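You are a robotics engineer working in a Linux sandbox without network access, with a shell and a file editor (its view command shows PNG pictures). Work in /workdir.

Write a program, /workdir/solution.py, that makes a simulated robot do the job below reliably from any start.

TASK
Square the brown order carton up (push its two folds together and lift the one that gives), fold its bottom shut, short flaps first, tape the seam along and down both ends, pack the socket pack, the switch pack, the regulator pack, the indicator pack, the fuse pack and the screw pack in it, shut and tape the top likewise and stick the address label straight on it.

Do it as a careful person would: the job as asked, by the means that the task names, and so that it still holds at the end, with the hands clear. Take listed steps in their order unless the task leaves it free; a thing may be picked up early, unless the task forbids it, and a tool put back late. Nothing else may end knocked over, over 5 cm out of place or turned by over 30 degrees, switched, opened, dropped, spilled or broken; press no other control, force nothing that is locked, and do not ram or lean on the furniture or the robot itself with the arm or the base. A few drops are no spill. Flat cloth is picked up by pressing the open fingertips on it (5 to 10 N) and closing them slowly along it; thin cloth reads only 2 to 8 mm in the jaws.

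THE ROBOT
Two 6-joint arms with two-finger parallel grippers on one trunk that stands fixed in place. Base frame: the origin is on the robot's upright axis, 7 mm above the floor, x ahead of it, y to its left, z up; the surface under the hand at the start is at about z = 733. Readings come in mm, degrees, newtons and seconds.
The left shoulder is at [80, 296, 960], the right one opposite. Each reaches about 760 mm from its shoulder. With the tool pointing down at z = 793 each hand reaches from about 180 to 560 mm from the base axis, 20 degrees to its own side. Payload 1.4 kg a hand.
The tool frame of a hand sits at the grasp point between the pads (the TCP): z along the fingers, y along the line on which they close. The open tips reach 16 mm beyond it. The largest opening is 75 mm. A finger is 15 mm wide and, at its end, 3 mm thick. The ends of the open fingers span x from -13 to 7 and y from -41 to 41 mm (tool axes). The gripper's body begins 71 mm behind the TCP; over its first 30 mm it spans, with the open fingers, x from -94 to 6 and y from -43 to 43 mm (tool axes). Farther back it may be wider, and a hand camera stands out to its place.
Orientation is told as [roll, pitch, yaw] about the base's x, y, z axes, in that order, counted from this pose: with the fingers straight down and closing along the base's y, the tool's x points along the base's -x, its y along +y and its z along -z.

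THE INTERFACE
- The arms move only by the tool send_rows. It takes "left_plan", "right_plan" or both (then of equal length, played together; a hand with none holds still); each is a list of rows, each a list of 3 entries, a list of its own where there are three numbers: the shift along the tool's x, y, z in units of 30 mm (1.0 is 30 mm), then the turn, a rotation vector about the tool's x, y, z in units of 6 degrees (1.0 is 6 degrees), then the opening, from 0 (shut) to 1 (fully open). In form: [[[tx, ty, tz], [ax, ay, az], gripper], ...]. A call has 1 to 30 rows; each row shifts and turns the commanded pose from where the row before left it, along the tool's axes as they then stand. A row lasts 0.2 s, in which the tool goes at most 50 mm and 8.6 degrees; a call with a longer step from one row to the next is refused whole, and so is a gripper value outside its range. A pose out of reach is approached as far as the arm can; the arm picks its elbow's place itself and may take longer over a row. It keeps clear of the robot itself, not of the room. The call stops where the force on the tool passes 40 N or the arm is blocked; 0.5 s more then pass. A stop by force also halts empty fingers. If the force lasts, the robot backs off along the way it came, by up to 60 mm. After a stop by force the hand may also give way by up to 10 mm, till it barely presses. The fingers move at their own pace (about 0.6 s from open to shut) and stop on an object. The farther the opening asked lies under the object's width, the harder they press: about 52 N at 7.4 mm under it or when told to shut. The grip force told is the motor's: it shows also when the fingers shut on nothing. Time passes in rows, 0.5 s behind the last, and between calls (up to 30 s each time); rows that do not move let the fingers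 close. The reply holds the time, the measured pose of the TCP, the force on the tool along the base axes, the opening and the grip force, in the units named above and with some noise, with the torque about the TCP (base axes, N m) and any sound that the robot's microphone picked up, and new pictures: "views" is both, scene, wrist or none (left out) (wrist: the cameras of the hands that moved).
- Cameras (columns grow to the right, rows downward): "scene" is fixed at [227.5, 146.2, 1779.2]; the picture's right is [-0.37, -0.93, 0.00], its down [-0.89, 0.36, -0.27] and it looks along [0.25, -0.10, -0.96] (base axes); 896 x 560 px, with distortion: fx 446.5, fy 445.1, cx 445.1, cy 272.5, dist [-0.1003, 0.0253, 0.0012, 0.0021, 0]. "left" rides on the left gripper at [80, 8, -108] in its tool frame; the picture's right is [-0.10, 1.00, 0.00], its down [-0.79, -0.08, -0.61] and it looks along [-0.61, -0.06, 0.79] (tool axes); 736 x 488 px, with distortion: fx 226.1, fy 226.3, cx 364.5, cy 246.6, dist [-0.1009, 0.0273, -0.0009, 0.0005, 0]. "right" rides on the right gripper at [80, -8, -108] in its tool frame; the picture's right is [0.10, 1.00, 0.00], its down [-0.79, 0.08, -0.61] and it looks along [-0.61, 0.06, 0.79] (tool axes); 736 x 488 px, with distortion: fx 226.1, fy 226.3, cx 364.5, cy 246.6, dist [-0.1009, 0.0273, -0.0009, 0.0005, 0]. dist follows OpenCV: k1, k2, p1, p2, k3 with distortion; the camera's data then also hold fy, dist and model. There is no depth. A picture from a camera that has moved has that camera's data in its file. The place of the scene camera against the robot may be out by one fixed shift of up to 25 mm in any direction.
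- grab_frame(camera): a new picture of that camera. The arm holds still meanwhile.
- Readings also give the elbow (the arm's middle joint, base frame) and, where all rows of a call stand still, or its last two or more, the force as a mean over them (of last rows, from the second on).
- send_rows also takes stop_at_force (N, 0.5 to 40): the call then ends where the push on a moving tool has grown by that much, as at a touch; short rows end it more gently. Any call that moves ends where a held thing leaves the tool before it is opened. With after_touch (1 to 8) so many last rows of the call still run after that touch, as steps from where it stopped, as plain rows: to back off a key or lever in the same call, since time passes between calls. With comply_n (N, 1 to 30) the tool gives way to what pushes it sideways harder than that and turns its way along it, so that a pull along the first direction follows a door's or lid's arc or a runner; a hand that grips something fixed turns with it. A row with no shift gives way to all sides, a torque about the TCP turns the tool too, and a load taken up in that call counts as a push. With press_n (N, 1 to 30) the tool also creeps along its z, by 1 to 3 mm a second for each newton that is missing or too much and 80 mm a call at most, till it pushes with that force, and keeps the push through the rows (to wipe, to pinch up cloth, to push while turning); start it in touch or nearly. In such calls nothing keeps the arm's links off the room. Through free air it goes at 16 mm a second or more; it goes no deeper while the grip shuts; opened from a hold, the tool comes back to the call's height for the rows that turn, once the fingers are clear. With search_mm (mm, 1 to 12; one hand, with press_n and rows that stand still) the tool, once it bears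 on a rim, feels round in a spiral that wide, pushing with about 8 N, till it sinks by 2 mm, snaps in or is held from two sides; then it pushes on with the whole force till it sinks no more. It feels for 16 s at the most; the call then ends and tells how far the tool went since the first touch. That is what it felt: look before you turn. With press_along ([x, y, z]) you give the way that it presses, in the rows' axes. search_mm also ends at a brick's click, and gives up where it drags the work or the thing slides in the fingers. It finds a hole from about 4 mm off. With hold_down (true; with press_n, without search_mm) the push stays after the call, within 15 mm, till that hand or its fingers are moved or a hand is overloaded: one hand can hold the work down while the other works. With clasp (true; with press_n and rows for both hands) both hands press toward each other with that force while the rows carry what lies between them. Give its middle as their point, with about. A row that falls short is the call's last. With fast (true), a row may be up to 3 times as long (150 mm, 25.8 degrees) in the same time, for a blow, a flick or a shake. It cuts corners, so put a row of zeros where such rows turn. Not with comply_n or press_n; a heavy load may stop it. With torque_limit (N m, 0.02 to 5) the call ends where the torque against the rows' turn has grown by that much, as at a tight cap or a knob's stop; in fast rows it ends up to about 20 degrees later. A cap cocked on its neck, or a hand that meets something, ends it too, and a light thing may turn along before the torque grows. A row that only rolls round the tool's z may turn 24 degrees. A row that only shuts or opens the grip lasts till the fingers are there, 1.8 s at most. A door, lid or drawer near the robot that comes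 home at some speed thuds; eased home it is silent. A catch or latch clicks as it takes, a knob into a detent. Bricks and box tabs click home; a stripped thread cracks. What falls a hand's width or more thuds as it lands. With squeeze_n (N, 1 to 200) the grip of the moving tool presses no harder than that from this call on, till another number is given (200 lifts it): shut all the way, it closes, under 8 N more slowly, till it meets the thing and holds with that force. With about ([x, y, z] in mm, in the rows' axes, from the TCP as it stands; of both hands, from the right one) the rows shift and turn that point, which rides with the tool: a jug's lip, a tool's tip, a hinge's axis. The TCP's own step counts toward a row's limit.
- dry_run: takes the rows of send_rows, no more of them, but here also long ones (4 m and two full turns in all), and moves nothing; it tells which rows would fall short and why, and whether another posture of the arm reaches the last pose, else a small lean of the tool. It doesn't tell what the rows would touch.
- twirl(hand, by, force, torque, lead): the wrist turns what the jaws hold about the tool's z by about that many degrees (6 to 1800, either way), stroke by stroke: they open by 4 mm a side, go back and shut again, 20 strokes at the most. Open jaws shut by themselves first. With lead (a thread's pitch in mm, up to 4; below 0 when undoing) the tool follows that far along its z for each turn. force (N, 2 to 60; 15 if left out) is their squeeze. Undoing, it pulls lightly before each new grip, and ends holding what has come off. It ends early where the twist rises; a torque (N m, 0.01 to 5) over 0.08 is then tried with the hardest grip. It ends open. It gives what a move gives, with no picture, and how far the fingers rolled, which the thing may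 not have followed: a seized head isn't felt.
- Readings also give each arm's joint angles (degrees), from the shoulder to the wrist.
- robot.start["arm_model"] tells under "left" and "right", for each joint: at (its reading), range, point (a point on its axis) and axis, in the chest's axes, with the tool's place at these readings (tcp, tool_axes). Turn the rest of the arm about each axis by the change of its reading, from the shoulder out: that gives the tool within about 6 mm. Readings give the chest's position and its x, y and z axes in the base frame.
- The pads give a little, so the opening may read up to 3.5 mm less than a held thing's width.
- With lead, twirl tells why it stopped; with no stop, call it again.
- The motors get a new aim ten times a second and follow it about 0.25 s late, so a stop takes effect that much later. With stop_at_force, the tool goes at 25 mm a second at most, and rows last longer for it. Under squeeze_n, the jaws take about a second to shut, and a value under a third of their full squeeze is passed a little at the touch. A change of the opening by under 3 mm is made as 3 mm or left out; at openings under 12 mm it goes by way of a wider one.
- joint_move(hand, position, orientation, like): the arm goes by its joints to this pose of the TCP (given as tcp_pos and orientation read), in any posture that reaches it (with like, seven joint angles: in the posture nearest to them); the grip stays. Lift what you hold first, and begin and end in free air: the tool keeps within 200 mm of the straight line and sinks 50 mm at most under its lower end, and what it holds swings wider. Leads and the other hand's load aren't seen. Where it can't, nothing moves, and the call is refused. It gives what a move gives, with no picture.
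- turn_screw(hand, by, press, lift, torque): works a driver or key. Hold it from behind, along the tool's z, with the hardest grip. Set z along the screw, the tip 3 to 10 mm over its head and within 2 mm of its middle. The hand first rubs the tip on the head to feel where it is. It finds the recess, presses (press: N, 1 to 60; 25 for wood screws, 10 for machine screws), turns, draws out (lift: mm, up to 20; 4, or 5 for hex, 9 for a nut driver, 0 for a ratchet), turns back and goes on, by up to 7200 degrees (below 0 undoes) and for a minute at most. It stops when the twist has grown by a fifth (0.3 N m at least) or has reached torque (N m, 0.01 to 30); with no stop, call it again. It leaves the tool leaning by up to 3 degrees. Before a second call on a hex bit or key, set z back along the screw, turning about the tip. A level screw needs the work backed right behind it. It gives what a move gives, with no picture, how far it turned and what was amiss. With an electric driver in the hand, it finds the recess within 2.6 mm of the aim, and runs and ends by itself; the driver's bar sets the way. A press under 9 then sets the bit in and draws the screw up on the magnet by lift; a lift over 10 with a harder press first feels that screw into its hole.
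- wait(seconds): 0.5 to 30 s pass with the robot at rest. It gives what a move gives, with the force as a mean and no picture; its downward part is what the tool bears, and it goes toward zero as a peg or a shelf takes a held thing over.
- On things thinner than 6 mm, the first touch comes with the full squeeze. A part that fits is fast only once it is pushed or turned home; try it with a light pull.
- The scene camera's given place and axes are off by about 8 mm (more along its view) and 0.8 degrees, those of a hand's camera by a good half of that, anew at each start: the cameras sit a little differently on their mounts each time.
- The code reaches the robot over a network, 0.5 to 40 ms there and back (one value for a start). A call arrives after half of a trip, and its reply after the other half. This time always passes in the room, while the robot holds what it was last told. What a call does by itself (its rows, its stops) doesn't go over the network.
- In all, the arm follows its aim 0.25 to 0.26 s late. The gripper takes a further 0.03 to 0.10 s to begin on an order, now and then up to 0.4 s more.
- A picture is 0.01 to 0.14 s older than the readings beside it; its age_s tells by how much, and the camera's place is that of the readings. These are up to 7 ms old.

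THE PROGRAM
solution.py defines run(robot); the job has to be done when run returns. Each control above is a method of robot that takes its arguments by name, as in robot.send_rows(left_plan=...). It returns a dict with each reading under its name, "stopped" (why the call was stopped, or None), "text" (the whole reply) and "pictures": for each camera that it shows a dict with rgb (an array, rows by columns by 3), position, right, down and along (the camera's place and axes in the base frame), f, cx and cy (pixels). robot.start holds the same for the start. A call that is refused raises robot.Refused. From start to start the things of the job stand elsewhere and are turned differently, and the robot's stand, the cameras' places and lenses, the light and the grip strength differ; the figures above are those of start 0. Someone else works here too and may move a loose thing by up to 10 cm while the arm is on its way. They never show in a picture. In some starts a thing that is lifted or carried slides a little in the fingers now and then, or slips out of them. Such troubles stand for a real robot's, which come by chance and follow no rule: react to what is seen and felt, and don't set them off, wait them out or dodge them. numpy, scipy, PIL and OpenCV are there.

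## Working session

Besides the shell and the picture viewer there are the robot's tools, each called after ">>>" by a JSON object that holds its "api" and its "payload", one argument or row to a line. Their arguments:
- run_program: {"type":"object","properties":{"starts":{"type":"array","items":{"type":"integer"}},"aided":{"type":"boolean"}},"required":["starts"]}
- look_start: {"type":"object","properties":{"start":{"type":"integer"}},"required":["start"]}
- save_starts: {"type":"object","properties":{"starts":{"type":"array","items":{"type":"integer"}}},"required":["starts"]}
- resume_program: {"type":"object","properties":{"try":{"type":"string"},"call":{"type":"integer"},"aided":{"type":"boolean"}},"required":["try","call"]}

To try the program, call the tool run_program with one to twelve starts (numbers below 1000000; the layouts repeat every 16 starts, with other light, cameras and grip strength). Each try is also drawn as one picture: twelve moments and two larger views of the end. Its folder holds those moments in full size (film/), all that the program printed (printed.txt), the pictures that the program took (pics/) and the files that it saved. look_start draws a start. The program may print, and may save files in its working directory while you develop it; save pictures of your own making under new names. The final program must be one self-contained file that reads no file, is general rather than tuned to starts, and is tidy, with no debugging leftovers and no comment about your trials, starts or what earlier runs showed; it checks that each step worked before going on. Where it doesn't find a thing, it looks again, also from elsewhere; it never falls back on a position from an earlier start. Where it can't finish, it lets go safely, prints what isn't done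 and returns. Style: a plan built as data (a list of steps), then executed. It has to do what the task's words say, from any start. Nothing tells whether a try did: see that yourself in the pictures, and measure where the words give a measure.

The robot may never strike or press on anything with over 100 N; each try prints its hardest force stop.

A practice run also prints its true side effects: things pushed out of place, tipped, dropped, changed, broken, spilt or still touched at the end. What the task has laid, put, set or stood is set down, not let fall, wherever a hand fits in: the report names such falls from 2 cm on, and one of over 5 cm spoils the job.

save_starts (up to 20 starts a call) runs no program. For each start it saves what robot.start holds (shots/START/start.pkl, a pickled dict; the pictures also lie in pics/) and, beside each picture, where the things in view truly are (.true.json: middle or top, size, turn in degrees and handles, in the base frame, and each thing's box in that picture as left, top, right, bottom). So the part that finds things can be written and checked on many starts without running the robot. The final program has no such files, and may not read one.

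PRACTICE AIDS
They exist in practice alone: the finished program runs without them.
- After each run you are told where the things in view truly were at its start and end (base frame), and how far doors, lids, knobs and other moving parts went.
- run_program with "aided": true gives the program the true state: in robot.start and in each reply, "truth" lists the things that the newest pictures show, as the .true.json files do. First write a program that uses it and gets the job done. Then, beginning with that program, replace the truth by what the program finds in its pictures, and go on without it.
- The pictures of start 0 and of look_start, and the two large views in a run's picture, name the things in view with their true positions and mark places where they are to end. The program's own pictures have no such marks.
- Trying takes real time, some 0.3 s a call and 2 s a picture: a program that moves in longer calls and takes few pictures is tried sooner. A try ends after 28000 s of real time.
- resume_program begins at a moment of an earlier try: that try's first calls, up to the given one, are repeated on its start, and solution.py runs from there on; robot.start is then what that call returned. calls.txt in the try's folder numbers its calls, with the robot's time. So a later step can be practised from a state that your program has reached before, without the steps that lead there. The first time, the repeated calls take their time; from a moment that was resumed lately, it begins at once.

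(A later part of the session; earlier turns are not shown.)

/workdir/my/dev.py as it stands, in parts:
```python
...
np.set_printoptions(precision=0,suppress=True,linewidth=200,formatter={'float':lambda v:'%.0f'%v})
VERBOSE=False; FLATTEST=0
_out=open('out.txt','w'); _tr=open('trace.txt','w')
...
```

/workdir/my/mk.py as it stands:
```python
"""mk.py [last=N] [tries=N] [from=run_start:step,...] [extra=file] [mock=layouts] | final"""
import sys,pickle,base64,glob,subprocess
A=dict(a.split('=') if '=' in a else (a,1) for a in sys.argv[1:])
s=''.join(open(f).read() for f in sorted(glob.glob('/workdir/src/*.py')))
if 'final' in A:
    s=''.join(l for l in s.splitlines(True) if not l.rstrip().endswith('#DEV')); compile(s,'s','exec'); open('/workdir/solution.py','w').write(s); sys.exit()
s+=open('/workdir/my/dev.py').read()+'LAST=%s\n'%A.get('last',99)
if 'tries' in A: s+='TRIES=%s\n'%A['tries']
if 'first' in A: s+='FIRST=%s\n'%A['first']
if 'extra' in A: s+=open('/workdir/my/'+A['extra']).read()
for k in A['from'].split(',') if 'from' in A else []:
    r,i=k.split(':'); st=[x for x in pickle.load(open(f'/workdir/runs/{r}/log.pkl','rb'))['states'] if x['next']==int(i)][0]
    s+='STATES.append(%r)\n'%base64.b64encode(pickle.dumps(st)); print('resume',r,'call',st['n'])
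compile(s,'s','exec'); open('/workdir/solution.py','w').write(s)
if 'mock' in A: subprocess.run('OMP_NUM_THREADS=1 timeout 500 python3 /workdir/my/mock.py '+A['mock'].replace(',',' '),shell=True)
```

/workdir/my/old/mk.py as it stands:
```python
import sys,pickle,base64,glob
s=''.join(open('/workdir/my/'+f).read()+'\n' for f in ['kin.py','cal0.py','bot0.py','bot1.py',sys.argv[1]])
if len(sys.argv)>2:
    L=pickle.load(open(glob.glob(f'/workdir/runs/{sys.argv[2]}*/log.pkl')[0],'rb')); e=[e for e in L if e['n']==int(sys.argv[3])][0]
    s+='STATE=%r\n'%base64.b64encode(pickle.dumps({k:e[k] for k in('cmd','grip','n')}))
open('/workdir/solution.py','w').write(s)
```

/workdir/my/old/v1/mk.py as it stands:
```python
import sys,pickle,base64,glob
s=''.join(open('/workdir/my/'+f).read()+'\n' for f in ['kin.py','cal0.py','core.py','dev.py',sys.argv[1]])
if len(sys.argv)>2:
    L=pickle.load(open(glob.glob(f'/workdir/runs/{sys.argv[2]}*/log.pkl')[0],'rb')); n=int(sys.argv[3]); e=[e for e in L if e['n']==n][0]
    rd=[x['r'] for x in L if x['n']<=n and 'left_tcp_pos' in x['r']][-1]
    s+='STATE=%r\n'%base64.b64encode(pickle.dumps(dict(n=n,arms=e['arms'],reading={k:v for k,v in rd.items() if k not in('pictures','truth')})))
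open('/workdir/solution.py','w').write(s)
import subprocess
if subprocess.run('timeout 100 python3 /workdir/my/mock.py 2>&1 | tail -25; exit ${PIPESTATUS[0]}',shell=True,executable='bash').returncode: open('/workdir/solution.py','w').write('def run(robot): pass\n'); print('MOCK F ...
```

```bash
cd /workdir && for d in $(ls runs | tail -3); do echo "-- $d"; grep -A3 " draw \|reach:" runs/$d/trace.txt | cut -c1-150; done
```

```text
-- 088_start65
88   draw regulator pack [671 70 -63]
90    see regulator [673 70 -63] d [2 -0 -0] 0.64 err [3 -0 -1] 
94    see regulator [627 168 -64] d [-1 -2 -1] 0.62 err [3 1 -1] 
94   stage regulator pack [627 168 -64] [366 418 -69]
--
104   draw screw pack [686 -25 55]
106    see screw [688 -26 55] d [1 -0 -0] 0.64 err [1 -1 0] 
110    see screw [628 64 55] d [-0 -3 -0] 0.59 err [3 2 1] 
110   stage screw pack [628 64 55] [335 500 36]
-- 089_start75
63   draw regulator pack [670 588 17]
63   !ease left 8
65    see regulator [669 592 17] d [-0 4 -0] 0.05 err [-36 -30 0] 
67    see regulator [709 621 19] d [39 34 3] 0.71 err [3 -1 3] 
67 bring the packs within reach: the regulator pack lies elsewhere now
79    see carton [469 89 -1 2] d [0 0 -0] 0.75 err [-0 -2 -1] 
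79    see tape [396 -284 -68] d [-1 -1 2] 0.55 err [2 -2 0] 
79    see label [725 -303 -20] d [-0 -1 -0] 0.83 err [-0 -2 0] 
--
79   draw screw pack [716 490 -83]
79   !ease left -10
79   !route left 1 (0, 5, 1) [66, -2] [669 477 825]
81    see screw [721 490 -83] d [6 -1 -0] 0.56 err [5 -1 -0] 
--
85   draw screw pack [723 487 -85]
85   !ease left -10
85   !route left 2 (0, 9, 1) [-6, -6] [676 473 825]
87    see screw [719 489 -85] d [-4 2 0] 0.55 err [5 -1 -0] 
--
91   draw screw pack [625 435 -84]
91   !ease left -16
91   !route left 4 (0, 1) [-2, -13] [582 425 825]
93    see screw [625 438 -83] d [-1 3 1] 0.58 err [5 -0 -0] 
--
111   draw regulator pack [705 625 20]
111   !ease left -7
113    see regulator [710 626 16] d [4 1 -3] 0.67 err [4 4 0] 
113   !ease left -7
-- 090_start72
83 bring the packs within reach: the fuse pack lies elsewhere now
95    see carton [432 88 0 2] d [-0 -1 0] 0.76 err [0 -0 0] 
95    see tape [567 -414 -83] d [-2 -3 0] 0.75  
95    see label [368 -441 -1] d [-0 -0 0] 0.84 err [-1 -0 -1] 
--
115   draw indicator pack [720 206 39]
117    see indicator [723 204 36] d [3 -2 -3] 0.71 err [5 -2 -0] 
121    see indicator [612 216 35] d [-2 -3 -1] 0.68 err [5 1 -0] 
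121 == end t281 real 80
```

```bash
cd /workdir && sed -i '/FLATTEST/d' src/f_things.py && sed -i 's/; FLATTEST=0//' my/dev.py && python3 my/mk.py mock=1,14 2>&1 | tail -8; python3 my/mk.py final && wc solution.py && grep -n "DEV\|VERBOSE\|trace(\|terr(\|angles()" solution.py; python3 -m pyflakes solution.py 2>&1 | head
```

```text
4   draw screw pack [743 440 49]
15   !near r4-carton -15 r7-carton -14 r9-carton -14
15   !near l20-carton -1
17   !near l20-carton -7
18   !near l20-carton -8
23   !route right -4 (0, 3, 12, 1) [32, 67] [182 -203 1134]
27   high r 129
end == end t1267 real 24
  2162  13124 100416 solution.py
python3.13: No module named pyflakes
```

>>> {"api": "run_program", "payload": {
  "starts": [100,101,102,103,104,105,106,107,108,109,110,111]
}}

```text
start 100: the program ran to its end; ended at 1456 s after 608 calls; force stops 0; side effects: none; picture: runs/091_start100/film.png
truly, at the start (base frame, mm): socket pack middle [414.0, 599.0, 770.0], turned -114.0 degrees; brown order carton inside top [517.0, 253.0, 827.0], turned -163.0 degrees; switch pack middle [410.0, 461.0, 770.0], turned -144.0 degrees; regulator pack middle [407.0, 361.0, 769.0], turned -30.0 degrees; indicator pack middle [584.0, 443.0, 762.0], turned -123.0 degrees; fuse pack middle [288.0, 394.0, 764.0], turned 74.0 degrees; screw pack middle [615.0, 565.0, 763.0], turned 155.0 degrees; address label middle [543.0, -354.0, 823.0], turned -100.0 degrees; brown order carton right top flap middle [378.0, 71.0, 753.0], turned to -0.0 degrees (shut 90.0, open 0.0); brown order carton back top flap middle [413.0, 77.0, 759.0], turned to 0.0 degrees (shut 90.0, open 0.0); brown order carton right wall middle [353.0, 155.0, 753.0], turned to 2.0 degrees (shut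 90.0, open 0.0); brown order carton back wall middle [386.0, 165.0, 759.0], turned to 178.0 degrees (shut 90.0, open 0.0); brown order carton right bottom flap middle [328.0, 239.0, 753.0], turned to -0.0 degrees (shut 90.0, open 0.0); brown order carton back bottom flap middle [360.0, 253.0, 759.0], turned to 0.0 degrees (shut 90.0, open 0.0); brown order carton front top flap middle [556.0, 120.0, 750.0], turned to 0.0 degrees (shut 90.0, open 0.0); red tape gun middle [517.0, -149.0, 777.0], turned 3.0 degrees
truly, at the end (base frame, mm): brown order carton middle [492.0, 71.0, 803.0], turned -97.0 degrees; address label middle [443.0, 77.0, 858.0], turned -7.0 degrees; brown order carton left top flap middle [426.0, 150.0, 852.0], turned to 90.9 degrees (shut 90.0, open 0.0); brown order carton left wall middle [429.0, 188.0, 803.0], turned to 87.4 degrees (shut 90.0, open 0.0); label feeder middle [568.0, -358.0, 786.0], turned -100.0 degrees; brown order carton back top flap middle [377.0, 79.0, 856.0], turned to 90.2 degrees (shut 90.0, open 0.0); brown order carton front top flap middle [454.0, 76.0, 856.0], turned to 90.3 degrees (shut 90.0, open 0.0); brown order carton back wall middle [339.0, 84.0, 803.0], turned to 92.6 degrees (shut 90.0, open 0.0); red tape gun middle [517.0, -146.0, 777.0], turned 3.0 degrees; brown order carton right top flap middle [405.0, 4.0, 852.0], turned to 90.2 degrees (shut 90.0, open 0.0); brown order carton right wall middle [402.0, -34.0, 803.0], turned to 87.4 degrees (shut 90.0, open 0.0)
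truly, parts that move: brown order carton right top flap turns from 90 (shut) to 0 (open) degrees: -0 at the start, -0 to 149 on the way, 90.2 at the end; brown order carton back top flap turns from 90 (shut) to 0 (open) degrees: 0 at the start, 0 to 90.4 on the way, 90.2 at the end; brown order carton right wall turns from 90 (shut) to 0 (open) degrees: 2 at the start, 2 to 90.8 on the way, 87.4 at the end; brown order carton back wall turns from 90 (shut) to 0 (open) degrees: 178 at the start, 45 to 178 on the way, 92.6 at the end; brown order carton right bottom flap turns from 90 (shut) to 0 (open) degrees: -0 at the start, -0 to 151.8 on the way, 89.7 at the end; brown order carton back bottom flap turns from 90 (shut) to 0 (open) degrees: 0 at the start, 0 to 90.4 on the way, 90 at the end; brown order carton front top flap turns from 90 (shut) to 0 (open) degrees: 0 at the start, 0 to 90.4 on the way, 90.3 at the end; brown order carton front bottom flap turns from 90 (shut) to 0 (open) degrees: 0 at the start, 0 to 90.3 on the way, 90 at the end
pack the regulator pack: the regulator pack lies elsewhere now
pack the fuse pack: stopped in row 5 (left hand): the held thing left the tool; the commanded pose is now the measured one
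put the tape gun back: stopped in row 6 (right hand): the held thing left the tool; the commanded pose is now the measured one

start 101: the program ran to its end; ended at 1350 s after 562 calls; force stops 0; side effects: none; picture: runs/091_start101/film.png
truly, at the start (base frame, mm): socket pack middle [473.0, 557.0, 770.0], turned 34.0 degrees; brown order carton inside top [379.0, 161.0, 826.0], turned -88.0 degrees; switch pack middle [337.0, 404.0, 770.0], turned -160.0 degrees; regulator pack middle [625.0, 460.0, 769.0], turned 81.0 degrees; indicator pack middle [448.0, 366.0, 762.0], turned -150.0 degrees; fuse pack middle [607.0, 355.0, 764.0], turned 84.0 degrees; screw pack middle [641.0, 280.0, 763.0], turned 57.0 degrees; address label middle [515.0, -336.0, 823.0], turned -105.0 degrees; brown order carton left bottom flap middle [338.0, 195.0, 756.0], turned to 0.0 degrees (shut 90.0, open 0.0); brown order carton back bottom flap middle [339.0, 10.0, 759.0], turned to 0.0 degrees (shut 90.0, open 0.0); brown order carton right bottom flap middle [344.0, -25.0, 752.0], turned to -0.0 degrees (shut 90.0, open 0.0); brown order carton front bottom flap middle [335.0, 160.0, 750.0], turned to 0.0 degrees (shut 90.0, open 0.0); brown order carton left wall middle [425.0, 198.0, 756.0], turned to 2.0 degrees (shut 90.0, open 0.0); brown order carton back wall middle [430.0, 13.0, 759.0], turned to 178.0 degrees (shut 90.0, open 0.0); brown order carton right wall middle [431.0, -22.0, 752.0], turned to 2.0 degrees (shut 90.0, open 0.0); brown order carton left top flap middle [513.0, 200.0, 756.0], turned to 0.0 degrees (shut 90.0, open 0.0)
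truly, at the end (base frame, mm): brown order carton middle [491.0, 37.0, 803.0], turned -95.0 degrees; address label middle [440.0, 47.0, 858.0], turned -5.0 degrees; brown order carton left top flap middle [421.0, 115.0, 852.0], turned to 90.0 degrees (shut 90.0, open 0.0); brown order carton left wall middle [423.0, 153.0, 803.0], turned to 88.1 degrees (shut 90.0, open 0.0); label feeder middle [540.0, -343.0, 785.0], turned -105.0 degrees; brown order carton back top flap middle [375.0, 43.0, 856.0], turned to 90.3 degrees (shut 90.0, open 0.0); brown order carton front top flap middle [453.0, 41.0, 856.0], turned to 90.1 degrees (shut 90.0, open 0.0); brown order carton right wall middle [404.0, -70.0, 803.0], turned to 88.1 degrees (shut 90.0, open 0.0); brown order carton right top flap middle [407.0, -32.0, 851.0], turned to 92.2 degrees (shut 90.0, open 0.0); brown order carton back wall middle [337.0, 46.0, 803.0], turned to 91.9 degrees (shut 90.0, open 0.0); red tape gun middle [599.0, -124.0, 777.0], turned 15.0 degrees
truly, parts that move: brown order carton left bottom flap turns from 90 (shut) to 0 (open) degrees: 0 at the start, 0 to 152.9 on the way, 89.7 at the end; brown order carton back bottom flap turns from 90 (shut) to 0 (open) degrees: 0 at the start, 0 to 90.4 on the way, 90 at the end; brown order carton right bottom flap turns from 90 (shut) to 0 (open) degrees: -0 at the start, -0 to 153 on the way, 89.7 at the end; brown order carton front bottom flap turns from 90 (shut) to 0 (open) degrees: 0 at the start, 0 to 90.4 on the way, 90 at the end; brown order carton left wall turns from 90 (shut) to 0 (open) degrees: 2 at the start, 2 to 135 on the way, 88.1 at the end; brown order carton back wall turns from 90 (shut) to 0 (open) degrees: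 178 at the start, 45 to 178 on the way, 91.9 at the end; brown order carton right wall turns from 90 (shut) to 0 (open) degrees: 2 at the start, 2 to 135 on the way, 88.1 at the end; brown order carton left top flap turns from 90 (shut) to 0 (open) degrees: 0 at the start, -0.4 to 147.6 on the way, 90 at the end

start 102: the program ran to its end; ended at 1412 s after 594 calls; force stops 0; side effects: none; picture: runs/091_start102/film.png
truly, at the start (base frame, mm): brown order carton middle [427.0, 55.0, 744.0], turned -86.0 degrees; socket pack middle [499.0, 358.0, 765.0], turned -110.0 degrees; brown order carton inside top [380.0, 51.0, 821.0], turned -86.0 degrees; switch pack middle [389.0, 435.0, 765.0], turned -139.0 degrees; regulator pack middle [399.0, 272.0, 764.0], turned 33.0 degrees; indicator pack middle [494.0, 244.0, 757.0], turned -35.0 degrees; fuse pack middle [601.0, 265.0, 759.0], turned 12.0 degrees; screw pack middle [277.0, 410.0, 758.0], turned -1.0 degrees; address label middle [443.0, -443.0, 818.0], turned -88.0 degrees; brown order carton front bottom flap middle [336.0, 48.0, 744.0], turned to 0.0 degrees (shut 90.0, open 0.0); brown order carton left bottom flap middle [338.0, 84.0, 751.0], turned to 0.0 degrees (shut 90.0, open 0.0); brown order carton back bottom flap middle [346.0, -101.0, 753.0], turned to 0.0 degrees (shut 90.0, open 0.0); brown order carton right bottom flap middle [353.0, -136.0, 747.0], turned to -0.0 degrees (shut 90.0, open 0.0); brown order carton left wall middle [425.0, 90.0, 751.0], turned to 2.0 degrees (shut 90.0, open 0.0); brown order carton back wall middle [437.0, -95.0, 753.0], turned to 178.0 degrees (shut 90.0, open 0.0); brown order carton front top flap middle [518.0, 61.0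, 744.0], turned to 0.0 degrees (shut 90.0, open 0.0)
truly, at the end (base frame, mm): brown order carton middle [485.0, 0.0, 797.0], turned -93.0 degrees; address label middle [436.0, 4.0, 852.0], turned -3.0 degrees; label feeder middle [469.0, -442.0, 780.0], turned -88.0 degrees; red tape gun middle [416.0, -268.0, 772.0], turned 4.0 degrees; brown order carton left top flap middle [413.0, 77.0, 847.0], turned to 90.0 degrees (shut 90.0, open 0.0); brown order carton left wall middle [414.0, 115.0, 798.0], turned to 89.0 degrees (shut 90.0, open 0.0); brown order carton right top flap middle [404.0, -70.0, 845.0], turned to 92.0 degrees (shut 90.0, open 0.0); brown order carton right wall middle [403.0, -109.0, 798.0], turned to 89.0 degrees (shut 90.0, open 0.0); brown order carton back top flap middle [370.0, 4.0, 851.0], turned to 90.2 degrees (shut 90.0, open 0.0); brown order carton front top flap middle [447.0, 2.0, 850.0], turned to 90.3 degrees (shut 90.0, open 0.0); brown order carton back wall middle [332.0, 6.0, 798.0], turned to 91.0 degrees (shut 90.0, open 0.0)
truly, parts that move: brown order carton front bottom flap turns from 90 (shut) to 0 (open) degrees: 0 at the start, 0 to 90.4 on the way, 90 at the end; brown order carton left bottom flap turns from 90 (shut) to 0 (open) degrees: 0 at the start, 0 to 152.7 on the way, 89.7 at the end; brown order carton back bottom flap turns from 90 (shut) to 0 (open) degrees: 0 at the start, 0 to 90.4 on the way, 90 at the end; brown order carton right bottom flap turns from 90 (shut) to 0 (open) degrees: -0 at the start, -0 to 152.5 on the way, 89.7 at the end; brown order carton left wall turns from 90 (shut) to 0 (open) degrees: 2 at the start, 2 to 135 on the way, 89 at the end; brown order carton back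 wall turns from 90 (shut) to 0 (open) degrees: 178 at the start, 45 to 178 on the way, 91 at the end; brown order carton front top flap turns from 90 (shut) to 0 (open) degrees: 0 at the start, 0 to 90.4 on the way, 90.3 at the end; brown order carton right top flap turns from 90 (shut) to 0 (open) degrees: -0 at the start, -0 to 151.8 on the way, 92 at the end
move the packs aside: the regulator pack lies elsewhere now
fold the long top flaps: a finger slid off its flap

start 103: the program ran to its end; ended at 693 s after 290 calls; force stops 0; side effects: none; picture: runs/091_start103/film.png
truly, at the start (base frame, mm): brown order carton middle [314.0, 146.0, 734.0], turned -55.0 degrees; socket pack middle [158.0, 512.0, 754.0], turned -73.0 degrees; brown order carton inside top [276.0, 119.0, 811.0], turned -55.0 degrees; switch pack middle [406.0, 405.0, 754.0], turned -135.0 degrees; regulator pack middle [310.0, 585.0, 753.0], turned 178.0 degrees; indicator pack middle [225.0, 329.0, 746.0], turned -134.0 degrees; fuse pack middle [532.0, 191.0, 748.0], turned 92.0 degrees; screw pack middle [502.0, 482.0, 747.0], turned 4.0 degrees; address label middle [589.0, -313.0, 808.0], turned -112.0 degrees; brown order carton back bottom flap middle [327.0, -29.0, 743.0], turned to 0.0 degrees (shut 90.0, open 0.0); brown order carton front bottom flap middle [240.0, 93.0, 734.0], turned to 0.0 degrees (shut 90.0, open 0.0); brown order carton back wall middle [401.0, 24.0, 743.0], turned to 178.0 degrees (shut 90.0, open 0.0); brown order carton left bottom flap middle [222.0, 124.0, 741.0], turned to 0.0 degrees (shut 90.0, open 0.0); brown order carton left wall middle [294.0, 175.0, 741.0], turned to 2.0 degrees (shut 90.0, open 0.0); brown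 order carton left top flap middle [365.0, 225.0, 741.0], turned to 0.0 degrees (shut 90.0, open 0.0); brown order carton back top flap middle [475.0, 77.0, 743.0], turned to 0.0 degrees (shut 90.0, open 0.0)
truly, at the end (base frame, mm): brown order carton middle [462.0, -38.0, 888.0], turned -5.0 degrees; socket pack middle [158.0, 512.0, 754.0], turned -73.0 degrees; switch pack middle [499.0, 583.0, 754.0], turned -147.0 degrees; regulator pack middle [310.0, 585.0, 753.0], turned 178.0 degrees; indicator pack middle [338.0, 724.0, 746.0], turned 147.0 degrees; fuse pack middle [416.0, 655.0, 748.0], turned 134.0 degrees; screw pack middle [502.0, 482.0, 747.0], turned 4.0 degrees; address label middle [589.0, -313.0, 808.0], turned -112.0 degrees; brown order carton front top flap middle [455.0, -129.0, 883.0], turned to 6.3 degrees (shut 90.0, open 0.0)
truly, parts that move: brown order carton back bottom flap turns from 90 (shut) to 0 (open) degrees: 0 at the start, -1 to 0.5 on the way, 0.5 at the end; brown order carton front bottom flap turns from 90 (shut) to 0 (open) degrees: 0 at the start, -0.2 to 0.2 on the way, 0.2 at the end; brown order carton back wall turns from 90 (shut) to 0 (open) degrees: 178 at the start, 45 to 178 on the way, 92.6 at the end; brown order carton left bottom flap turns from 90 (shut) to 0 (open) degrees: 0 at the start, 0 to 151.6 on the way, 90.7 at the end; brown order carton left wall turns from 90 (shut) to 0 (open) degrees: 2 at the start, 2 to 135 on the way, 87.4 at the end; brown order carton left top flap turns from 90 (shut) to 0 (open) degrees: 0 at the start, 0 to 0 on the way, 0 at the end; brown order carton back top flap turns from 90 (shut) to 0 (open) degrees: 0 at the start, 0 to 1.7 on the way, 1 at the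 end; brown order carton front top flap turns from 90 (shut) to 0 (open) degrees: 0 at the start, 0 to 17.5 on the way, 6.3 at the end
turn the carton for the bottom seam: the carton is nowhere to be seen
fold the long bottom flaps: the carton is nowhere to be seen
fold the long bottom flaps: the carton is nowhere to be seen
fold the long bottom flaps: the carton is nowhere to be seen
fold the long bottom flaps: the carton is nowhere to be seen
fold the long bottom flaps: the carton is nowhere to be seen
fold the long bottom flaps: the carton is nowhere to be seen
Not done: fold the long bottom flaps; tape the bottom seam; set the carton straight; tip the carton on its side; stand the carton on its bottom; pack the socket pack; pack the switch pack; pack the regulator pack; pack the indicator pack; pack the fuse pack; pack the screw pack; set the carton for the top flaps; fold the short top flaps; turn the carton for the top seam; fold the long top flaps; tape the top seam; set the carton for the label; put the tape gun back; lay the address label on; press the label down; take the hands away

start 104: the program ran to its end; ended at 1340 s after 552 calls; force stops 0; side effects: none; picture: runs/091_start104/film.png
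truly, at the start (base frame, mm): brown order carton middle [393.0, 168.0, 751.0], turned -67.0 degrees; socket pack middle [450.0, 486.0, 771.0], turned -56.0 degrees; brown order carton inside top [349.0, 149.0, 827.0], turned -67.0 degrees; switch pack middle [317.0, 369.0, 771.0], turned -98.0 degrees; regulator pack middle [627.0, 375.0, 770.0], turned -23.0 degrees; indicator pack middle [718.0, 209.0, 763.0], turned 36.0 degrees; fuse pack middle [604.0, 243.0, 765.0], turned -67.0 degrees; screw pack middle [532.0, 324.0, 764.0], turned 2.0 degrees; address label middle [369.0, -438.0, 824.0], turned -90.0 degrees; brown order carton back bottom flap middle [368.0, -6.0, 760.0], turned to 0.0 degrees (shut 90.0, open 0.0); brown order carton front bottom flap middle [309.0, 132.0, 751.0], turned to 0.0 degrees (shut 90.0, open 0.0); brown order carton left bottom flap middle [298.0, 165.0, 757.0], turned to 0.0 degrees (shut 90.0, open 0.0); brown order carton left wall middle [379.0, 200.0, 757.0], turned to 2.0 degrees (shut 90.0, open 0.0); brown order carton back wall middle [452.0, 30.0, 760.0], turned to 178.0 degrees (shut 90.0, open 0.0); brown order carton left top flap middle [459.0, 235.0, 757.0], turned to 0.0 degrees (shut 90.0, open 0.0); brown order carton front top flap middle [476.0, 204.0, 751.0], turned to 0.0 degrees (shut 90.0, open 0.0)
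truly, at the end (base frame, mm): brown order carton middle [485.0, -1.0, 804.0], turned -95.0 degrees; address label middle [436.0, 9.0, 859.0], turned -5.0 degrees; label feeder middle [395.0, -439.0, 786.0], turned -90.0 degrees; red tape gun middle [415.0, -261.0, 778.0], turned -13.0 degrees; brown order carton left top flap middle [417.0, 77.0, 853.0], turned to 90.7 degrees (shut 90.0, open 0.0); brown order carton left wall middle [419.0, 115.0, 804.0], turned to 87.4 degrees (shut 90.0, open 0.0); brown order carton right top flap middle [400.0, -70.0, 852.0], turned to 91.1 degrees (shut 90.0, open 0.0); brown order carton right wall middle [398.0, -108.0, 804.0], turned to 87.4 degrees (shut 90.0, open 0.0); brown order carton back top flap middle [370.0, 4.0, 857.0], turned to 90.2 degrees (shut 90.0, open 0.0); brown order carton front top flap middle [447.0, 3.0, 857.0], turned to 90.0 degrees (shut 90.0, open 0.0); brown order carton back wall middle [332.0, 7.0, 804.0], turned to 92.6 degrees (shut 90.0, open 0.0)
truly, parts that move: brown order carton back bottom flap turns from 90 (shut) to 0 (open) degrees: 0 at the start, -1.7 to 90.3 on the way, 90 at the end; brown order carton front bottom flap turns from 90 (shut) to 0 (open) degrees: 0 at the start, -1.7 to 90.4 on the way, 90 at the end; brown order carton left bottom flap turns from 90 (shut) to 0 (open) degrees: 0 at the start, 0 to 152.7 on the way, 89.7 at the end; brown order carton left wall turns from 90 (shut) to 0 (open) degrees: 2 at the start, 2 to 135 on the way, 87.4 at the end; brown order carton back wall turns from 90 (shut) to 0 (open) degrees: 178 at the start, 45 to 178 on the way, 92.6 at the end; brown order carton left top flap turns from 90 (shut) to 0 (open) degrees: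 0 at the start, -1.5 to 150 on the way, 90.7 at the end; brown order carton front top flap turns from 90 (shut) to 0 (open) degrees: 0 at the start, -0.7 to 90.4 on the way, 90 at the end; brown order carton right bottom flap turns from 90 (shut) to 0 (open) degrees: -0 at the start, -0 to 148.2 on the way, 89.7 at the end

start 105: the program ran to its end; ended at 1635 s after 687 calls; force stops 0; side effects: none; picture: runs/091_start105/film.png
truly, at the start (base frame, mm): brown order carton middle [393.0, 2.0, 735.0], turned -93.0 degrees; socket pack middle [305.0, 208.0, 755.0], turned -88.0 degrees; brown order carton inside top [346.0, 5.0, 811.0], turned -93.0 degrees; switch pack middle [317.0, 401.0, 755.0], turned 124.0 degrees; regulator pack middle [598.0, 79.0, 754.0], turned 57.0 degrees; indicator pack middle [490.0, 281.0, 747.0], turned 145.0 degrees; fuse pack middle [420.0, 174.0, 749.0], turned -61.0 degrees; screw pack middle [608.0, 161.0, 748.0], turned -24.0 degrees; address label middle [438.0, -506.0, 808.0], turned -93.0 degrees; brown order carton back bottom flap middle [293.0, -142.0, 744.0], turned to 0.0 degrees (shut 90.0, open 0.0); brown order carton front bottom flap middle [302.0, 7.0, 735.0], turned to 0.0 degrees (shut 90.0, open 0.0); brown order carton left bottom flap middle [308.0, 42.0, 741.0], turned to 0.0 degrees (shut 90.0, open 0.0); brown order carton back wall middle [384.0, -148.0, 744.0], turned to 178.0 degrees (shut 90.0, open 0.0); brown order carton left wall middle [395.0, 37.0, 741.0], turned to 2.0 degrees (shut 90.0, open 0.0); brown order carton back top flap middle [475.0, -153.0, 744.0], turned to 0.0 degrees (shut 90.0, open 0.0); brown order carton front top flap middle [484.0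, -3.0, 735.0], turned to 0.0 degrees (shut 90.0, open 0.0)
truly, at the end (base frame, mm): brown order carton middle [486.0, 2.0, 788.0], turned -93.0 degrees; address label middle [438.0, 5.0, 843.0], turned -3.0 degrees; red tape gun middle [376.0, -349.0, 762.0], turned -3.0 degrees; label feeder middle [464.0, -508.0, 770.0], turned -93.0 degrees; brown order carton left top flap middle [414.0, 76.0, 837.0], turned to 90.5 degrees (shut 90.0, open 0.0); brown order carton left wall middle [414.0, 115.0, 788.0], turned to 87.4 degrees (shut 90.0, open 0.0); brown order carton right top flap middle [404.0, -71.0, 835.0], turned to 93.2 degrees (shut 90.0, open 0.0); brown order carton right wall middle [403.0, -109.0, 788.0], turned to 87.4 degrees (shut 90.0, open 0.0); brown order carton front top flap middle [448.0, 4.0, 841.0], turned to 90.2 degrees (shut 90.0, open 0.0); brown order carton back top flap middle [370.0, 1.0, 841.0], turned to 90.2 degrees (shut 90.0, open 0.0); brown order carton back wall middle [332.0, 3.0, 788.0], turned to 92.6 degrees (shut 90.0, open 0.0)
truly, parts that move: brown order carton back bottom flap turns from 90 (shut) to 0 (open) degrees: 0 at the start, 0 to 90.4 on the way, 90 at the end; brown order carton front bottom flap turns from 90 (shut) to 0 (open) degrees: 0 at the start, 0 to 90.4 on the way, 90 at the end; brown order carton left bottom flap turns from 90 (shut) to 0 (open) degrees: 0 at the start, 0 to 152 on the way, 89.7 at the end; brown order carton back wall turns from 90 (shut) to 0 (open) degrees: 178 at the start, 45 to 178 on the way, 92.6 at the end; brown order carton left wall turns from 90 (shut) to 0 (open) degrees: 2 at the start, 2 to 135 on the way, 87.4 at the end; brown order carton back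 top flap turns from 90 (shut) to 0 (open) degrees: 0 at the start, 0 to 90.4 on the way, 90.2 at the end; brown order carton front top flap turns from 90 (shut) to 0 (open) degrees: 0 at the start, 0 to 90.4 on the way, 90.2 at the end; brown order carton left top flap turns from 90 (shut) to 0 (open) degrees: 0 at the start, -1.5 to 149.2 on the way, 90.5 at the end
move the tape gun aside: stopped in row 4 (right hand): the held thing left the tool; the commanded pose is now the measured one
move the tape gun aside: stopped in row 5 (right hand): the held thing left the tool; the commanded pose is now the measured one
tape the bottom seam: stopped in row 5 (right hand): the held thing left the tool; the commanded pose is now the measured one
pack the switch pack: the switch pack has slid in the jaws
pack the screw pack: stopped in row 5 (left hand): the held thing left the tool; the commanded pose is now the measured one
pack the screw pack: stopped in row 7 (left hand): the held thing left the tool; the commanded pose is now the measured one

start 106: the program ran to its end; ended at 1396 s after 585 calls; force stops 0; side effects: none; picture: runs/091_start106/film.png
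truly, at the start (base frame, mm): brown order carton middle [489.0, 69.0, 736.0], turned -88.0 degrees; socket pack middle [602.0, 272.0, 756.0], turned 158.0 degrees; brown order carton inside top [442.0, 67.0, 813.0], turned -88.0 degrees; switch pack middle [410.0, 289.0, 756.0], turned -162.0 degrees; regulator pack middle [705.0, 265.0, 755.0], turned -99.0 degrees; indicator pack middle [496.0, 355.0, 748.0], turned 168.0 degrees; fuse pack middle [696.0, 123.0, 750.0], turned -18.0 degrees; screw pack middle [704.0, 338.0, 749.0], turned 59.0 degrees; address label middle [525.0, -463.0, 810.0], turned -125.0 degrees; brown order carton back bottom flap middle [404.0, -84.0, 745.0], turned to 0.0 degrees (shut 90.0, open 0.0); brown order carton left bottom flap middle [400.0, 101.0, 743.0], turned to 0.0 degrees (shut 90.0, open 0.0); brown order carton front bottom flap middle [397.0, 65.0, 736.0], turned to 0.0 degrees (shut 90.0, open 0.0); brown order carton back wall middle [495.0, -81.0, 745.0], turned to 178.0 degrees (shut 90.0, open 0.0); brown order carton left wall middle [487.0, 104.0, 743.0], turned to 2.0 degrees (shut 90.0, open 0.0); brown order carton left top flap middle [575.0, 108.0, 743.0], turned to 0.0 degrees (shut 90.0, open 0.0); brown order carton back top flap middle [586.0, -77.0, 745.0], turned to 0.0 degrees (shut 90.0, open 0.0)
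truly, at the end (base frame, mm): brown order carton middle [489.0, -5.0, 789.0], turned -97.0 degrees; address label middle [438.0, -2.0, 844.0], turned -7.0 degrees; label feeder middle [547.0, -478.0, 772.0], turned -125.0 degrees; brown order carton left top flap middle [422.0, 73.0, 839.0], turned to 90.0 degrees (shut 90.0, open 0.0); brown order carton left wall middle [425.0, 111.0, 789.0], turned to 87.4 degrees (shut 90.0, open 0.0); brown order carton right top flap middle [402.0, -73.0, 838.0], turned to 91.5 degrees (shut 90.0, open 0.0); brown order carton right wall middle [399.0, -111.0, 789.0], turned to 87.4 degrees (shut 90.0, open 0.0); red tape gun middle [593.0, -276.0, 763.0], turned 3.0 degrees; brown order carton back top flap middle [373.0, 2.0, 842.0], turned to 90.2 degrees (shut 90.0, open 0.0); brown order carton front top flap middle [451.0, -1.0, 842.0], turned to 90.3 degrees (shut 90.0, open 0.0); brown order carton back wall middle [335.0, 6.0, 789.0], turned to 92.6 degrees (shut 90.0, open 0.0)
truly, parts that move: brown order carton back bottom flap turns from 90 (shut) to 0 (open) degrees: 0 at the start, 0 to 90.4 on the way, 90 at the end; brown order carton left bottom flap turns from 90 (shut) to 0 (open) degrees: 0 at the start, 0 to 153 on the way, 89.7 at the end; brown order carton front bottom flap turns from 90 (shut) to 0 (open) degrees: 0 at the start, 0 to 90.4 on the way, 90 at the end; brown order carton back wall turns from 90 (shut) to 0 (open) degrees: 178 at the start, 45 to 178 on the way, 92.6 at the end; brown order carton left wall turns from 90 (shut) to 0 (open) degrees: 2 at the start, 2 to 135 on the way, 87.4 at the end; brown order carton left top flap turns from 90 (shut) to 0 (open) degrees: 0 at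 the start, -0.5 to 148.6 on the way, 90 at the end; brown order carton back top flap turns from 90 (shut) to 0 (open) degrees: 0 at the start, 0 to 90.4 on the way, 90.2 at the end; brown order carton front top flap turns from 90 (shut) to 0 (open) degrees: 0 at the start, -0.8 to 90.3 on the way, 90.3 at the end
bring the packs within reach: the fuse pack lies elsewhere now

start 107: the program ran to its end; ended at 1380 s after 563 calls; force stops 0; side effects: none; picture: runs/091_start107/film.png
truly, at the start (base frame, mm): socket pack middle [505.0, 566.0, 769.0], turned -94.0 degrees; brown order carton inside top [486.0, 242.0, 826.0], turned -89.0 degrees; switch pack middle [381.0, 609.0, 769.0], turned 8.0 degrees; regulator pack middle [670.0, 584.0, 768.0], turned 17.0 degrees; indicator pack middle [366.0, 398.0, 761.0], turned -156.0 degrees; fuse pack middle [399.0, 498.0, 763.0], turned 171.0 degrees; screw pack middle [717.0, 488.0, 762.0], turned -83.0 degrees; address label middle [726.0, -303.0, 823.0], turned -110.0 degrees; brown order carton right bottom flap middle [447.0, 56.0, 752.0], turned to -0.0 degrees (shut 90.0, open 0.0); brown order carton back bottom flap middle [443.0, 91.0, 758.0], turned to 0.0 degrees (shut 90.0, open 0.0); brown order carton right wall middle [535.0, 57.0, 752.0], turned to 2.0 degrees (shut 90.0, open 0.0); brown order carton back wall middle [534.0, 92.0, 758.0], turned to 178.0 degrees (shut 90.0, open 0.0); brown order carton front bottom flap middle [442.0, 241.0, 749.0], turned to 0.0 degrees (shut 90.0, open 0.0); brown order carton left bottom flap middle [445.0, 277.0, 756.0], turned to 0.0 degrees (shut 90.0, open 0.0); brown order carton right top flap middle [622.0, 58.0, 752.0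], turned to -0.0 degrees (shut 90.0, open 0.0); brown order carton back top flap middle [626.0, 93.0, 758.0], turned to 0.0 degrees (shut 90.0, open 0.0)
truly, at the end (base frame, mm): brown order carton middle [535.0, 87.0, 802.0], turned -90.0 degrees; address label middle [487.0, 80.0, 858.0], turned 1.0 degrees; brown order carton left top flap middle [460.0, 157.0, 851.0], turned to 91.6 degrees (shut 90.0, open 0.0); brown order carton left wall middle [458.0, 195.0, 802.0], turned to 87.4 degrees (shut 90.0, open 0.0); brown order carton back top flap middle [420.0, 80.0, 855.0], turned to 90.2 degrees (shut 90.0, open 0.0); brown order carton front top flap middle [497.0, 86.0, 855.0], turned to 90.3 degrees (shut 90.0, open 0.0); brown order carton back wall middle [381.0, 80.0, 802.0], turned to 92.6 degrees (shut 90.0, open 0.0); brown order carton right top flap middle [457.0, 9.0, 850.0], turned to 92.4 degrees (shut 90.0, open 0.0); brown order carton right wall middle [458.0, -29.0, 802.0], turned to 87.4 degrees (shut 90.0, open 0.0); label feeder middle [750.0, -312.0, 785.0], turned -110.0 degrees; red tape gun middle [615.0, -113.0, 776.0], turned 20.0 degrees
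truly, parts that move: brown order carton right bottom flap turns from 90 (shut) to 0 (open) degrees: -0 at the start, -0 to 150.7 on the way, 89.7 at the end; brown order carton back bottom flap turns from 90 (shut) to 0 (open) degrees: 0 at the start, 0 to 90.4 on the way, 90 at the end; brown order carton right wall turns from 90 (shut) to 0 (open) degrees: 2 at the start, 2 to 135 on the way, 87.4 at the end; brown order carton back wall turns from 90 (shut) to 0 (open) degrees: 178 at the start, 45 to 178 on the way, 92.6 at the end; brown order carton front bottom flap turns from 90 (shut) to 0 (open) degrees: 0 at the start, 0 to 90.4 on the way, 90 at the end; brown order carton left bottom flap turns from 90 (shut) to 0 (open) degrees: 0 at the start, 0 to 151.3 on the way, 89.7 at the end; brown order carton right top flap turns from 90 (shut) to 0 (open) degrees: -0 at the start, -0 to 152.6 on the way, 92.4 at the end; brown order carton back top flap turns from 90 (shut) to 0 (open) degrees: 0 at the start, 0 to 90.4 on the way, 90.2 at the end

start 108: the program ran to its end; ended at 1557 s after 638 calls; force stops 0; side effects: none; picture: runs/091_start108/film.png
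truly, at the start (base frame, mm): brown order carton middle [356.0, 48.0, 746.0], turned -82.0 degrees; socket pack middle [352.0, 236.0, 766.0], turned 82.0 degrees; brown order carton inside top [310.0, 42.0, 823.0], turned -82.0 degrees; switch pack middle [344.0, 477.0, 766.0], turned -52.0 degrees; regulator pack middle [481.0, 269.0, 765.0], turned -144.0 degrees; indicator pack middle [505.0, 408.0, 758.0], turned 131.0 degrees; fuse pack middle [632.0, 131.0, 760.0], turned -121.0 degrees; screw pack middle [595.0, 283.0, 759.0], turned 53.0 degrees; address label middle [628.0, -434.0, 819.0], turned -87.0 degrees; brown order carton back bottom flap middle [286.0, -113.0, 755.0], turned to 0.0 degrees (shut 90.0, open 0.0); brown order carton front bottom flap middle [266.0, 35.0, 746.0], turned to 0.0 degrees (shut 90.0, open 0.0); brown order carton back wall middle [377.0, -100.0, 755.0], turned to 178.0 degrees (shut 90.0, open 0.0); brown order carton left bottom flap middle [265.0, 71.0, 753.0], turned to 0.0 degrees (shut 90.0, open 0.0); brown order carton left wall middle [352.0, 83.0, 753.0], turned to 2.0 degrees (shut 90.0, open 0.0); brown order carton back top flap middle [467.0, -88.0, 755.0], turned to 0.0 degrees (shut 90.0, open 0.0); brown order carton front top flap middle [447.0, 61.0, 746.0], turned to 0.0 degrees (shut 90.0, open 0.0)
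truly, at the end (base frame, mm): brown order carton middle [485.0, -2.0, 799.0], turned -95.0 degrees; address label middle [438.0, 2.0, 854.0], turned -5.0 degrees; red tape gun middle [496.0, -252.0, 773.0], turned -4.0 degrees; brown order carton left top flap middle [416.0, 75.0, 847.0], turned to 91.8 degrees (shut 90.0, open 0.0); brown order carton right top flap middle [401.0, -72.0, 848.0], turned to 90.1 degrees (shut 90.0, open 0.0); brown order carton right wall middle [399.0, -110.0, 799.0], turned to 87.4 degrees (shut 90.0, open 0.0); brown order carton left wall middle [418.0, 113.0, 799.0], turned to 87.4 degrees (shut 90.0, open 0.0); label feeder middle [654.0, -433.0, 782.0], turned -87.0 degrees; brown order carton back top flap middle [370.0, 1.0, 852.0], turned to 90.2 degrees (shut 90.0, open 0.0); brown order carton front top flap middle [447.0, 1.0, 852.0], turned to 90.3 degrees (shut 90.0, open 0.0); brown order carton back wall middle [332.0, 5.0, 799.0], turned to 92.6 degrees (shut 90.0, open 0.0)
truly, parts that move: brown order carton back bottom flap turns from 90 (shut) to 0 (open) degrees: 0 at the start, 0 to 90.4 on the way, 90 at the end; brown order carton front bottom flap turns from 90 (shut) to 0 (open) degrees: 0 at the start, 0 to 90.4 on the way, 90 at the end; brown order carton back wall turns from 90 (shut) to 0 (open) degrees: 178 at the start, 45 to 178 on the way, 92.6 at the end; brown order carton left bottom flap turns from 90 (shut) to 0 (open) degrees: 0 at the start, 0 to 154.7 on the way, 89.7 at the end; brown order carton left wall turns from 90 (shut) to 0 (open) degrees: 2 at the start, 2 to 135 on the way, 87.4 at the end; brown order carton back top flap turns from 90 (shut) to 0 (open) degrees: 0 at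 the start, 0 to 90.3 on the way, 90.2 at the end; brown order carton front top flap turns from 90 (shut) to 0 (open) degrees: 0 at the start, 0 to 90.4 on the way, 90.3 at the end; brown order carton left top flap turns from 90 (shut) to 0 (open) degrees: 0 at the start, -0.9 to 151.5 on the way, 91.8 at the end
bring the packs within reach: the fuse pack lies elsewhere now
bring the packs within reach: a pose was out of reach
bring the packs within reach: a pose was out of reach
bring the packs within reach: a pose was out of reach

start 109: the program ran to its end; ended at 1363 s after 563 calls; force stops 1, the hardest at 42 N; side effects: none; picture: runs/091_start109/film.png
truly, at the start (base frame, mm): brown order carton middle [488.0, 120.0, 746.0], turned -68.0 degrees; socket pack middle [436.0, 344.0, 766.0], turned -138.0 degrees; brown order carton inside top [445.0, 102.0, 823.0], turned -68.0 degrees; switch pack middle [364.0, 438.0, 766.0], turned -46.0 degrees; regulator pack middle [443.0, 534.0, 765.0], turned 169.0 degrees; indicator pack middle [466.0, 441.0, 758.0], turned -59.0 degrees; fuse pack middle [709.0, 97.0, 760.0], turned 106.0 degrees; screw pack middle [559.0, 454.0, 759.0], turned 176.0 degrees; address label middle [536.0, -347.0, 819.0], turned -81.0 degrees; brown order carton front bottom flap middle [404.0, 86.0, 746.0], turned to 0.0 degrees (shut 90.0, open 0.0); brown order carton left bottom flap middle [394.0, 120.0, 752.0], turned to 0.0 degrees (shut 90.0, open 0.0); brown order carton back bottom flap middle [459.0, -53.0, 755.0], turned to 0.0 degrees (shut 90.0, open 0.0); brown order carton left wall middle [475.0, 152.0, 752.0], turned to 2.0 degrees (shut 90.0, open 0.0); brown order carton back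 wall middle [544.0, -20.0, 755.0], turned to 178.0 degrees (shut 90.0, open 0.0); brown order carton left top flap middle [557.0, 185.0, 752.0], turned to 0.0 degrees (shut 90.0, open 0.0); brown order carton front top flap middle [573.0, 154.0, 746.0], turned to 0.0 degrees (shut 90.0, open 0.0)
truly, at the end (base frame, mm): brown order carton middle [482.0, 12.0, 799.0], turned -96.0 degrees; address label middle [432.0, 19.0, 854.0], turned -6.0 degrees; label feeder middle [562.0, -343.0, 782.0], turned -81.0 degrees; brown order carton left top flap middle [415.0, 90.0, 847.0], turned to 91.6 degrees (shut 90.0, open 0.0); brown order carton left wall middle [417.0, 128.0, 799.0], turned to 87.4 degrees (shut 90.0, open 0.0); brown order carton right top flap middle [396.0, -57.0, 848.0], turned to 90.9 degrees (shut 90.0, open 0.0); brown order carton right wall middle [394.0, -95.0, 799.0], turned to 87.4 degrees (shut 90.0, open 0.0); red tape gun middle [554.0, -182.0, 773.0], turned 3.0 degrees; brown order carton back top flap middle [367.0, 17.0, 852.0], turned to 90.2 degrees (shut 90.0, open 0.0); brown order carton front top flap middle [444.0, 16.0, 852.0], turned to 90.3 degrees (shut 90.0, open 0.0); brown order carton back wall middle [329.0, 21.0, 799.0], turned to 92.6 degrees (shut 90.0, open 0.0)
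truly, parts that move: brown order carton front bottom flap turns from 90 (shut) to 0 (open) degrees: 0 at the start, 0 to 90.4 on the way, 90 at the end; brown order carton left bottom flap turns from 90 (shut) to 0 (open) degrees: 0 at the start, 0 to 152.1 on the way, 89.7 at the end; brown order carton back bottom flap turns from 90 (shut) to 0 (open) degrees: 0 at the start, 0 to 90.4 on the way, 90 at the end; brown order carton left wall turns from 90 (shut) to 0 (open) degrees: 2 at the start, 2 to 135 on the way, 87.4 at the end; brown order carton back wall turns from 90 (shut) to 0 (open) degrees: 178 at the start, 45 to 178 on the way, 92.6 at the end; brown order carton left top flap turns from 90 (shut) to 0 (open) degrees: 0 at the start, -1.5 to 151.3 on the way, 91.6 at the end; brown order carton front top flap turns from 90 (shut) to 0 (open) degrees: 0 at the start, 0 to 90.4 on the way, 90.3 at the end; brown order carton right bottom flap turns from 90 (shut) to 0 (open) degrees: -0 at the start, -0 to 151.9 on the way, 89.7 at the end
put the tape gun back: stopped in row 8 (right hand): the force on the tool passed its limit at 42 N (the readings are from after the stop); the commanded pose is now the measured one
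put the tape gun back: the robot refused a move: it found no way there; nothing moved

start 110: the program ran to its end; ended at 1454 s after 597 calls; force stops 0; side effects: none; picture: runs/091_start110/film.png
truly, at the start (base frame, mm): brown order carton middle [449.0, 106.0, 746.0], turned -86.0 degrees; socket pack middle [414.0, 280.0, 766.0], turned -98.0 degrees; brown order carton inside top [402.0, 102.0, 822.0], turned -86.0 degrees; switch pack middle [490.0, 369.0, 766.0], turned -117.0 degrees; regulator pack middle [629.0, 290.0, 765.0], turned -155.0 degrees; indicator pack middle [432.0, 571.0, 758.0], turned -173.0 degrees; fuse pack middle [601.0, 383.0, 760.0], turned -119.0 degrees; screw pack middle [749.0, 438.0, 759.0], turned 49.0 degrees; address label middle [509.0, -388.0, 819.0], turned -107.0 degrees; brown order carton back bottom flap middle [369.0, -50.0, 755.0], turned to 0.0 degrees (shut 90.0, open 0.0); brown order carton right bottom flap middle [376.0, -85.0, 748.0], turned to -0.0 degrees (shut 90.0, open 0.0); brown order carton left bottom flap middle [359.0, 134.0, 752.0], turned to 0.0 degrees (shut 90.0, open 0.0); brown order carton front bottom flap middle [358.0, 99.0, 746.0], turned to 0.0 degrees (shut 90.0, open 0.0); brown order carton back wall middle [460.0, -44.0, 755.0], turned to 178.0 degrees (shut 90.0, open 0.0); brown order carton left wall middle [447.0, 141.0, 752.0], turned to 2.0 degrees (shut 90.0, open 0.0); brown order carton right wall middle [463.0, -79.0, 748.0], turned to 2.0 degrees (shut 90.0, open 0.0)
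truly, at the end (base frame, mm): brown order carton middle [508.0, 6.0, 799.0], turned -89.0 degrees; address label middle [460.0, 3.0, 854.0], turned 1.0 degrees; label feeder middle [534.0, -395.0, 781.0], turned -107.0 degrees; brown order carton left top flap middle [431.0, 74.0, 847.0], turned to 90.8 degrees (shut 90.0, open 0.0); brown order carton left wall middle [428.0, 112.0, 799.0], turned to 87.4 degrees (shut 90.0, open 0.0); brown order carton right top flap middle [432.0, -73.0, 848.0], turned to 90.6 degrees (shut 90.0, open 0.0); brown order carton right wall middle [434.0, -111.0, 799.0], turned to 87.4 degrees (shut 90.0, open 0.0); red tape gun middle [573.0, -208.0, 773.0], turned 1.0 degrees; brown order carton back top flap middle [393.0, -4.0, 852.0], turned to 90.2 degrees (shut 90.0, open 0.0); brown order carton front top flap middle [470.0, 5.0, 852.0], turned to 90.3 degrees (shut 90.0, open 0.0); brown order carton back wall middle [354.0, -5.0, 799.0], turned to 92.6 degrees (shut 90.0, open 0.0)
truly, parts that move: brown order carton back bottom flap turns from 90 (shut) to 0 (open) degrees: 0 at the start, 0 to 90.4 on the way, 90 at the end; brown order carton right bottom flap turns from 90 (shut) to 0 (open) degrees: -0 at the start, -0 to 152.3 on the way, 89.7 at the end; brown order carton left bottom flap turns from 90 (shut) to 0 (open) degrees: 0 at the start, 0 to 148.9 on the way, 89.7 at the end; brown order carton front bottom flap turns from 90 (shut) to 0 (open) degrees: 0 at the start, 0 to 90.3 on the way, 90 at the end; brown order carton back wall turns from 90 (shut) to 0 (open) degrees: 178 at the start, 45 to 178 on the way, 92.6 at the end; brown order carton left wall turns from 90 (shut) to 0 (open) degrees: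 2 at the start, 2 to 135 on the way, 87.4 at the end; brown order carton right wall turns from 90 (shut) to 0 (open) degrees: 2 at the start, 2 to 135 on the way, 87.4 at the end; brown order carton left top flap turns from 90 (shut) to 0 (open) degrees: 0 at the start, -1.5 to 149.9 on the way, 90.8 at the end
move the packs aside: the socket pack lies elsewhere now

start 111: the program ran to its end; ended at 1336 s after 546 calls; force stops 0; side effects: none; picture: runs/091_start111/film.png
truly, at the start (base frame, mm): brown order carton middle [382.0, 189.0, 744.0], turned -46.0 degrees; socket pack middle [372.0, 440.0, 764.0], turned -16.0 degrees; brown order carton inside top [348.0, 156.0, 821.0], turned -46.0 degrees; switch pack middle [262.0, 466.0, 764.0], turned 74.0 degrees; regulator pack middle [414.0, 578.0, 763.0], turned -13.0 degrees; indicator pack middle [479.0, 477.0, 756.0], turned 143.0 degrees; fuse pack middle [529.0, 336.0, 758.0], turned 17.0 degrees; screw pack middle [584.0, 464.0, 757.0], turned 50.0 degrees; address label middle [469.0, -323.0, 817.0], turned -95.0 degrees; brown order carton front bottom flap middle [317.0, 125.0, 744.0], turned to 0.0 degrees (shut 90.0, open 0.0); brown order carton left bottom flap middle [295.0, 153.0, 750.0], turned to 0.0 degrees (shut 90.0, open 0.0); brown order carton back bottom flap middle [421.0, 18.0, 753.0], turned to 0.0 degrees (shut 90.0, open 0.0); brown order carton left wall middle [357.0, 214.0, 750.0], turned to 2.0 degrees (shut 90.0, open 0.0); brown order carton back wall middle [487.0, 82.0, 753.0], turned to 178.0 degrees (shut 90.0, open 0.0); brown order carton left top flap middle [420.0, 275.0, 750.0], turned to 0.0 degrees (shut 90.0, open 0.0); brown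 order carton front top flap middle [447.0, 253.0, 744.0], turned to 0.0 degrees (shut 90.0, open 0.0)
truly, at the end (base frame, mm): brown order carton middle [497.0, 113.0, 797.0], turned -98.0 degrees; address label middle [447.0, 117.0, 852.0], turned -8.0 degrees; brown order carton left top flap middle [432.0, 193.0, 846.0], turned to 90.7 degrees (shut 90.0, open 0.0); brown order carton left wall middle [435.0, 231.0, 797.0], turned to 87.4 degrees (shut 90.0, open 0.0); label feeder middle [495.0, -325.0, 780.0], turned -95.0 degrees; brown order carton back top flap middle [381.0, 122.0, 850.0], turned to 90.2 degrees (shut 90.0, open 0.0); brown order carton front top flap middle [459.0, 118.0, 850.0], turned to 90.1 degrees (shut 90.0, open 0.0); brown order carton back wall middle [344.0, 128.0, 797.0], turned to 92.6 degrees (shut 90.0, open 0.0); brown order carton right top flap middle [409.0, 48.0, 845.0], turned to 92.2 degrees (shut 90.0, open 0.0); red tape gun middle [532.0, -100.0, 771.0], turned 17.0 degrees; brown order carton right wall middle [405.0, 10.0, 797.0], turned to 87.4 degrees (shut 90.0, open 0.0)
truly, parts that move: brown order carton front bottom flap turns from 90 (shut) to 0 (open) degrees: 0 at the start, 0 to 90.4 on the way, 90 at the end; brown order carton left bottom flap turns from 90 (shut) to 0 (open) degrees: 0 at the start, 0 to 153.8 on the way, 89.7 at the end; brown order carton back bottom flap turns from 90 (shut) to 0 (open) degrees: 0 at the start, 0 to 90.4 on the way, 90 at the end; brown order carton left wall turns from 90 (shut) to 0 (open) degrees: 2 at the start, 2 to 135 on the way, 87.4 at the end; brown order carton back wall turns from 90 (shut) to 0 (open) degrees: 178 at the start, 45 to 178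 on the way, 92.6 at the end; brown order carton left top flap turns from 90 (shut) to 0 (open) degrees: 0 at the start, -1.5 to 149.6 on the way, 90.7 at the end; brown order carton front top flap turns from 90 (shut) to 0 (open) degrees: 0 at the start, 0 to 90.4 on the way, 90.1 at the end; brown order carton back top flap turns from 90 (shut) to 0 (open) degrees: 0 at the start, 0 to 90.4 on the way, 90.2 at the end
pack the regulator pack: the jaws closed to 0 mm on the regulator pack
```

```bash
cd /workdir && cp solution.py my/old/final091.py && cp -r src my/old/src091 && python3 my/mk.py last=10 tries=2 && ls runs/091_start103/ runs/091_start103/film; ls runs/091_start103/pics | wc -l
```

```text
runs/091_start103/:
calls.txt
film
film.png
pics
printed.txt
solution.py

runs/091_start103/film:
00_0s.png
01_28s.png
02_45s.png
03_102s.png
04_131s.png
05_175s.png
06_210s.png
07_268s.png
08_357s.png
09_468s.png
10_547s.png
11_693s.png
324
```

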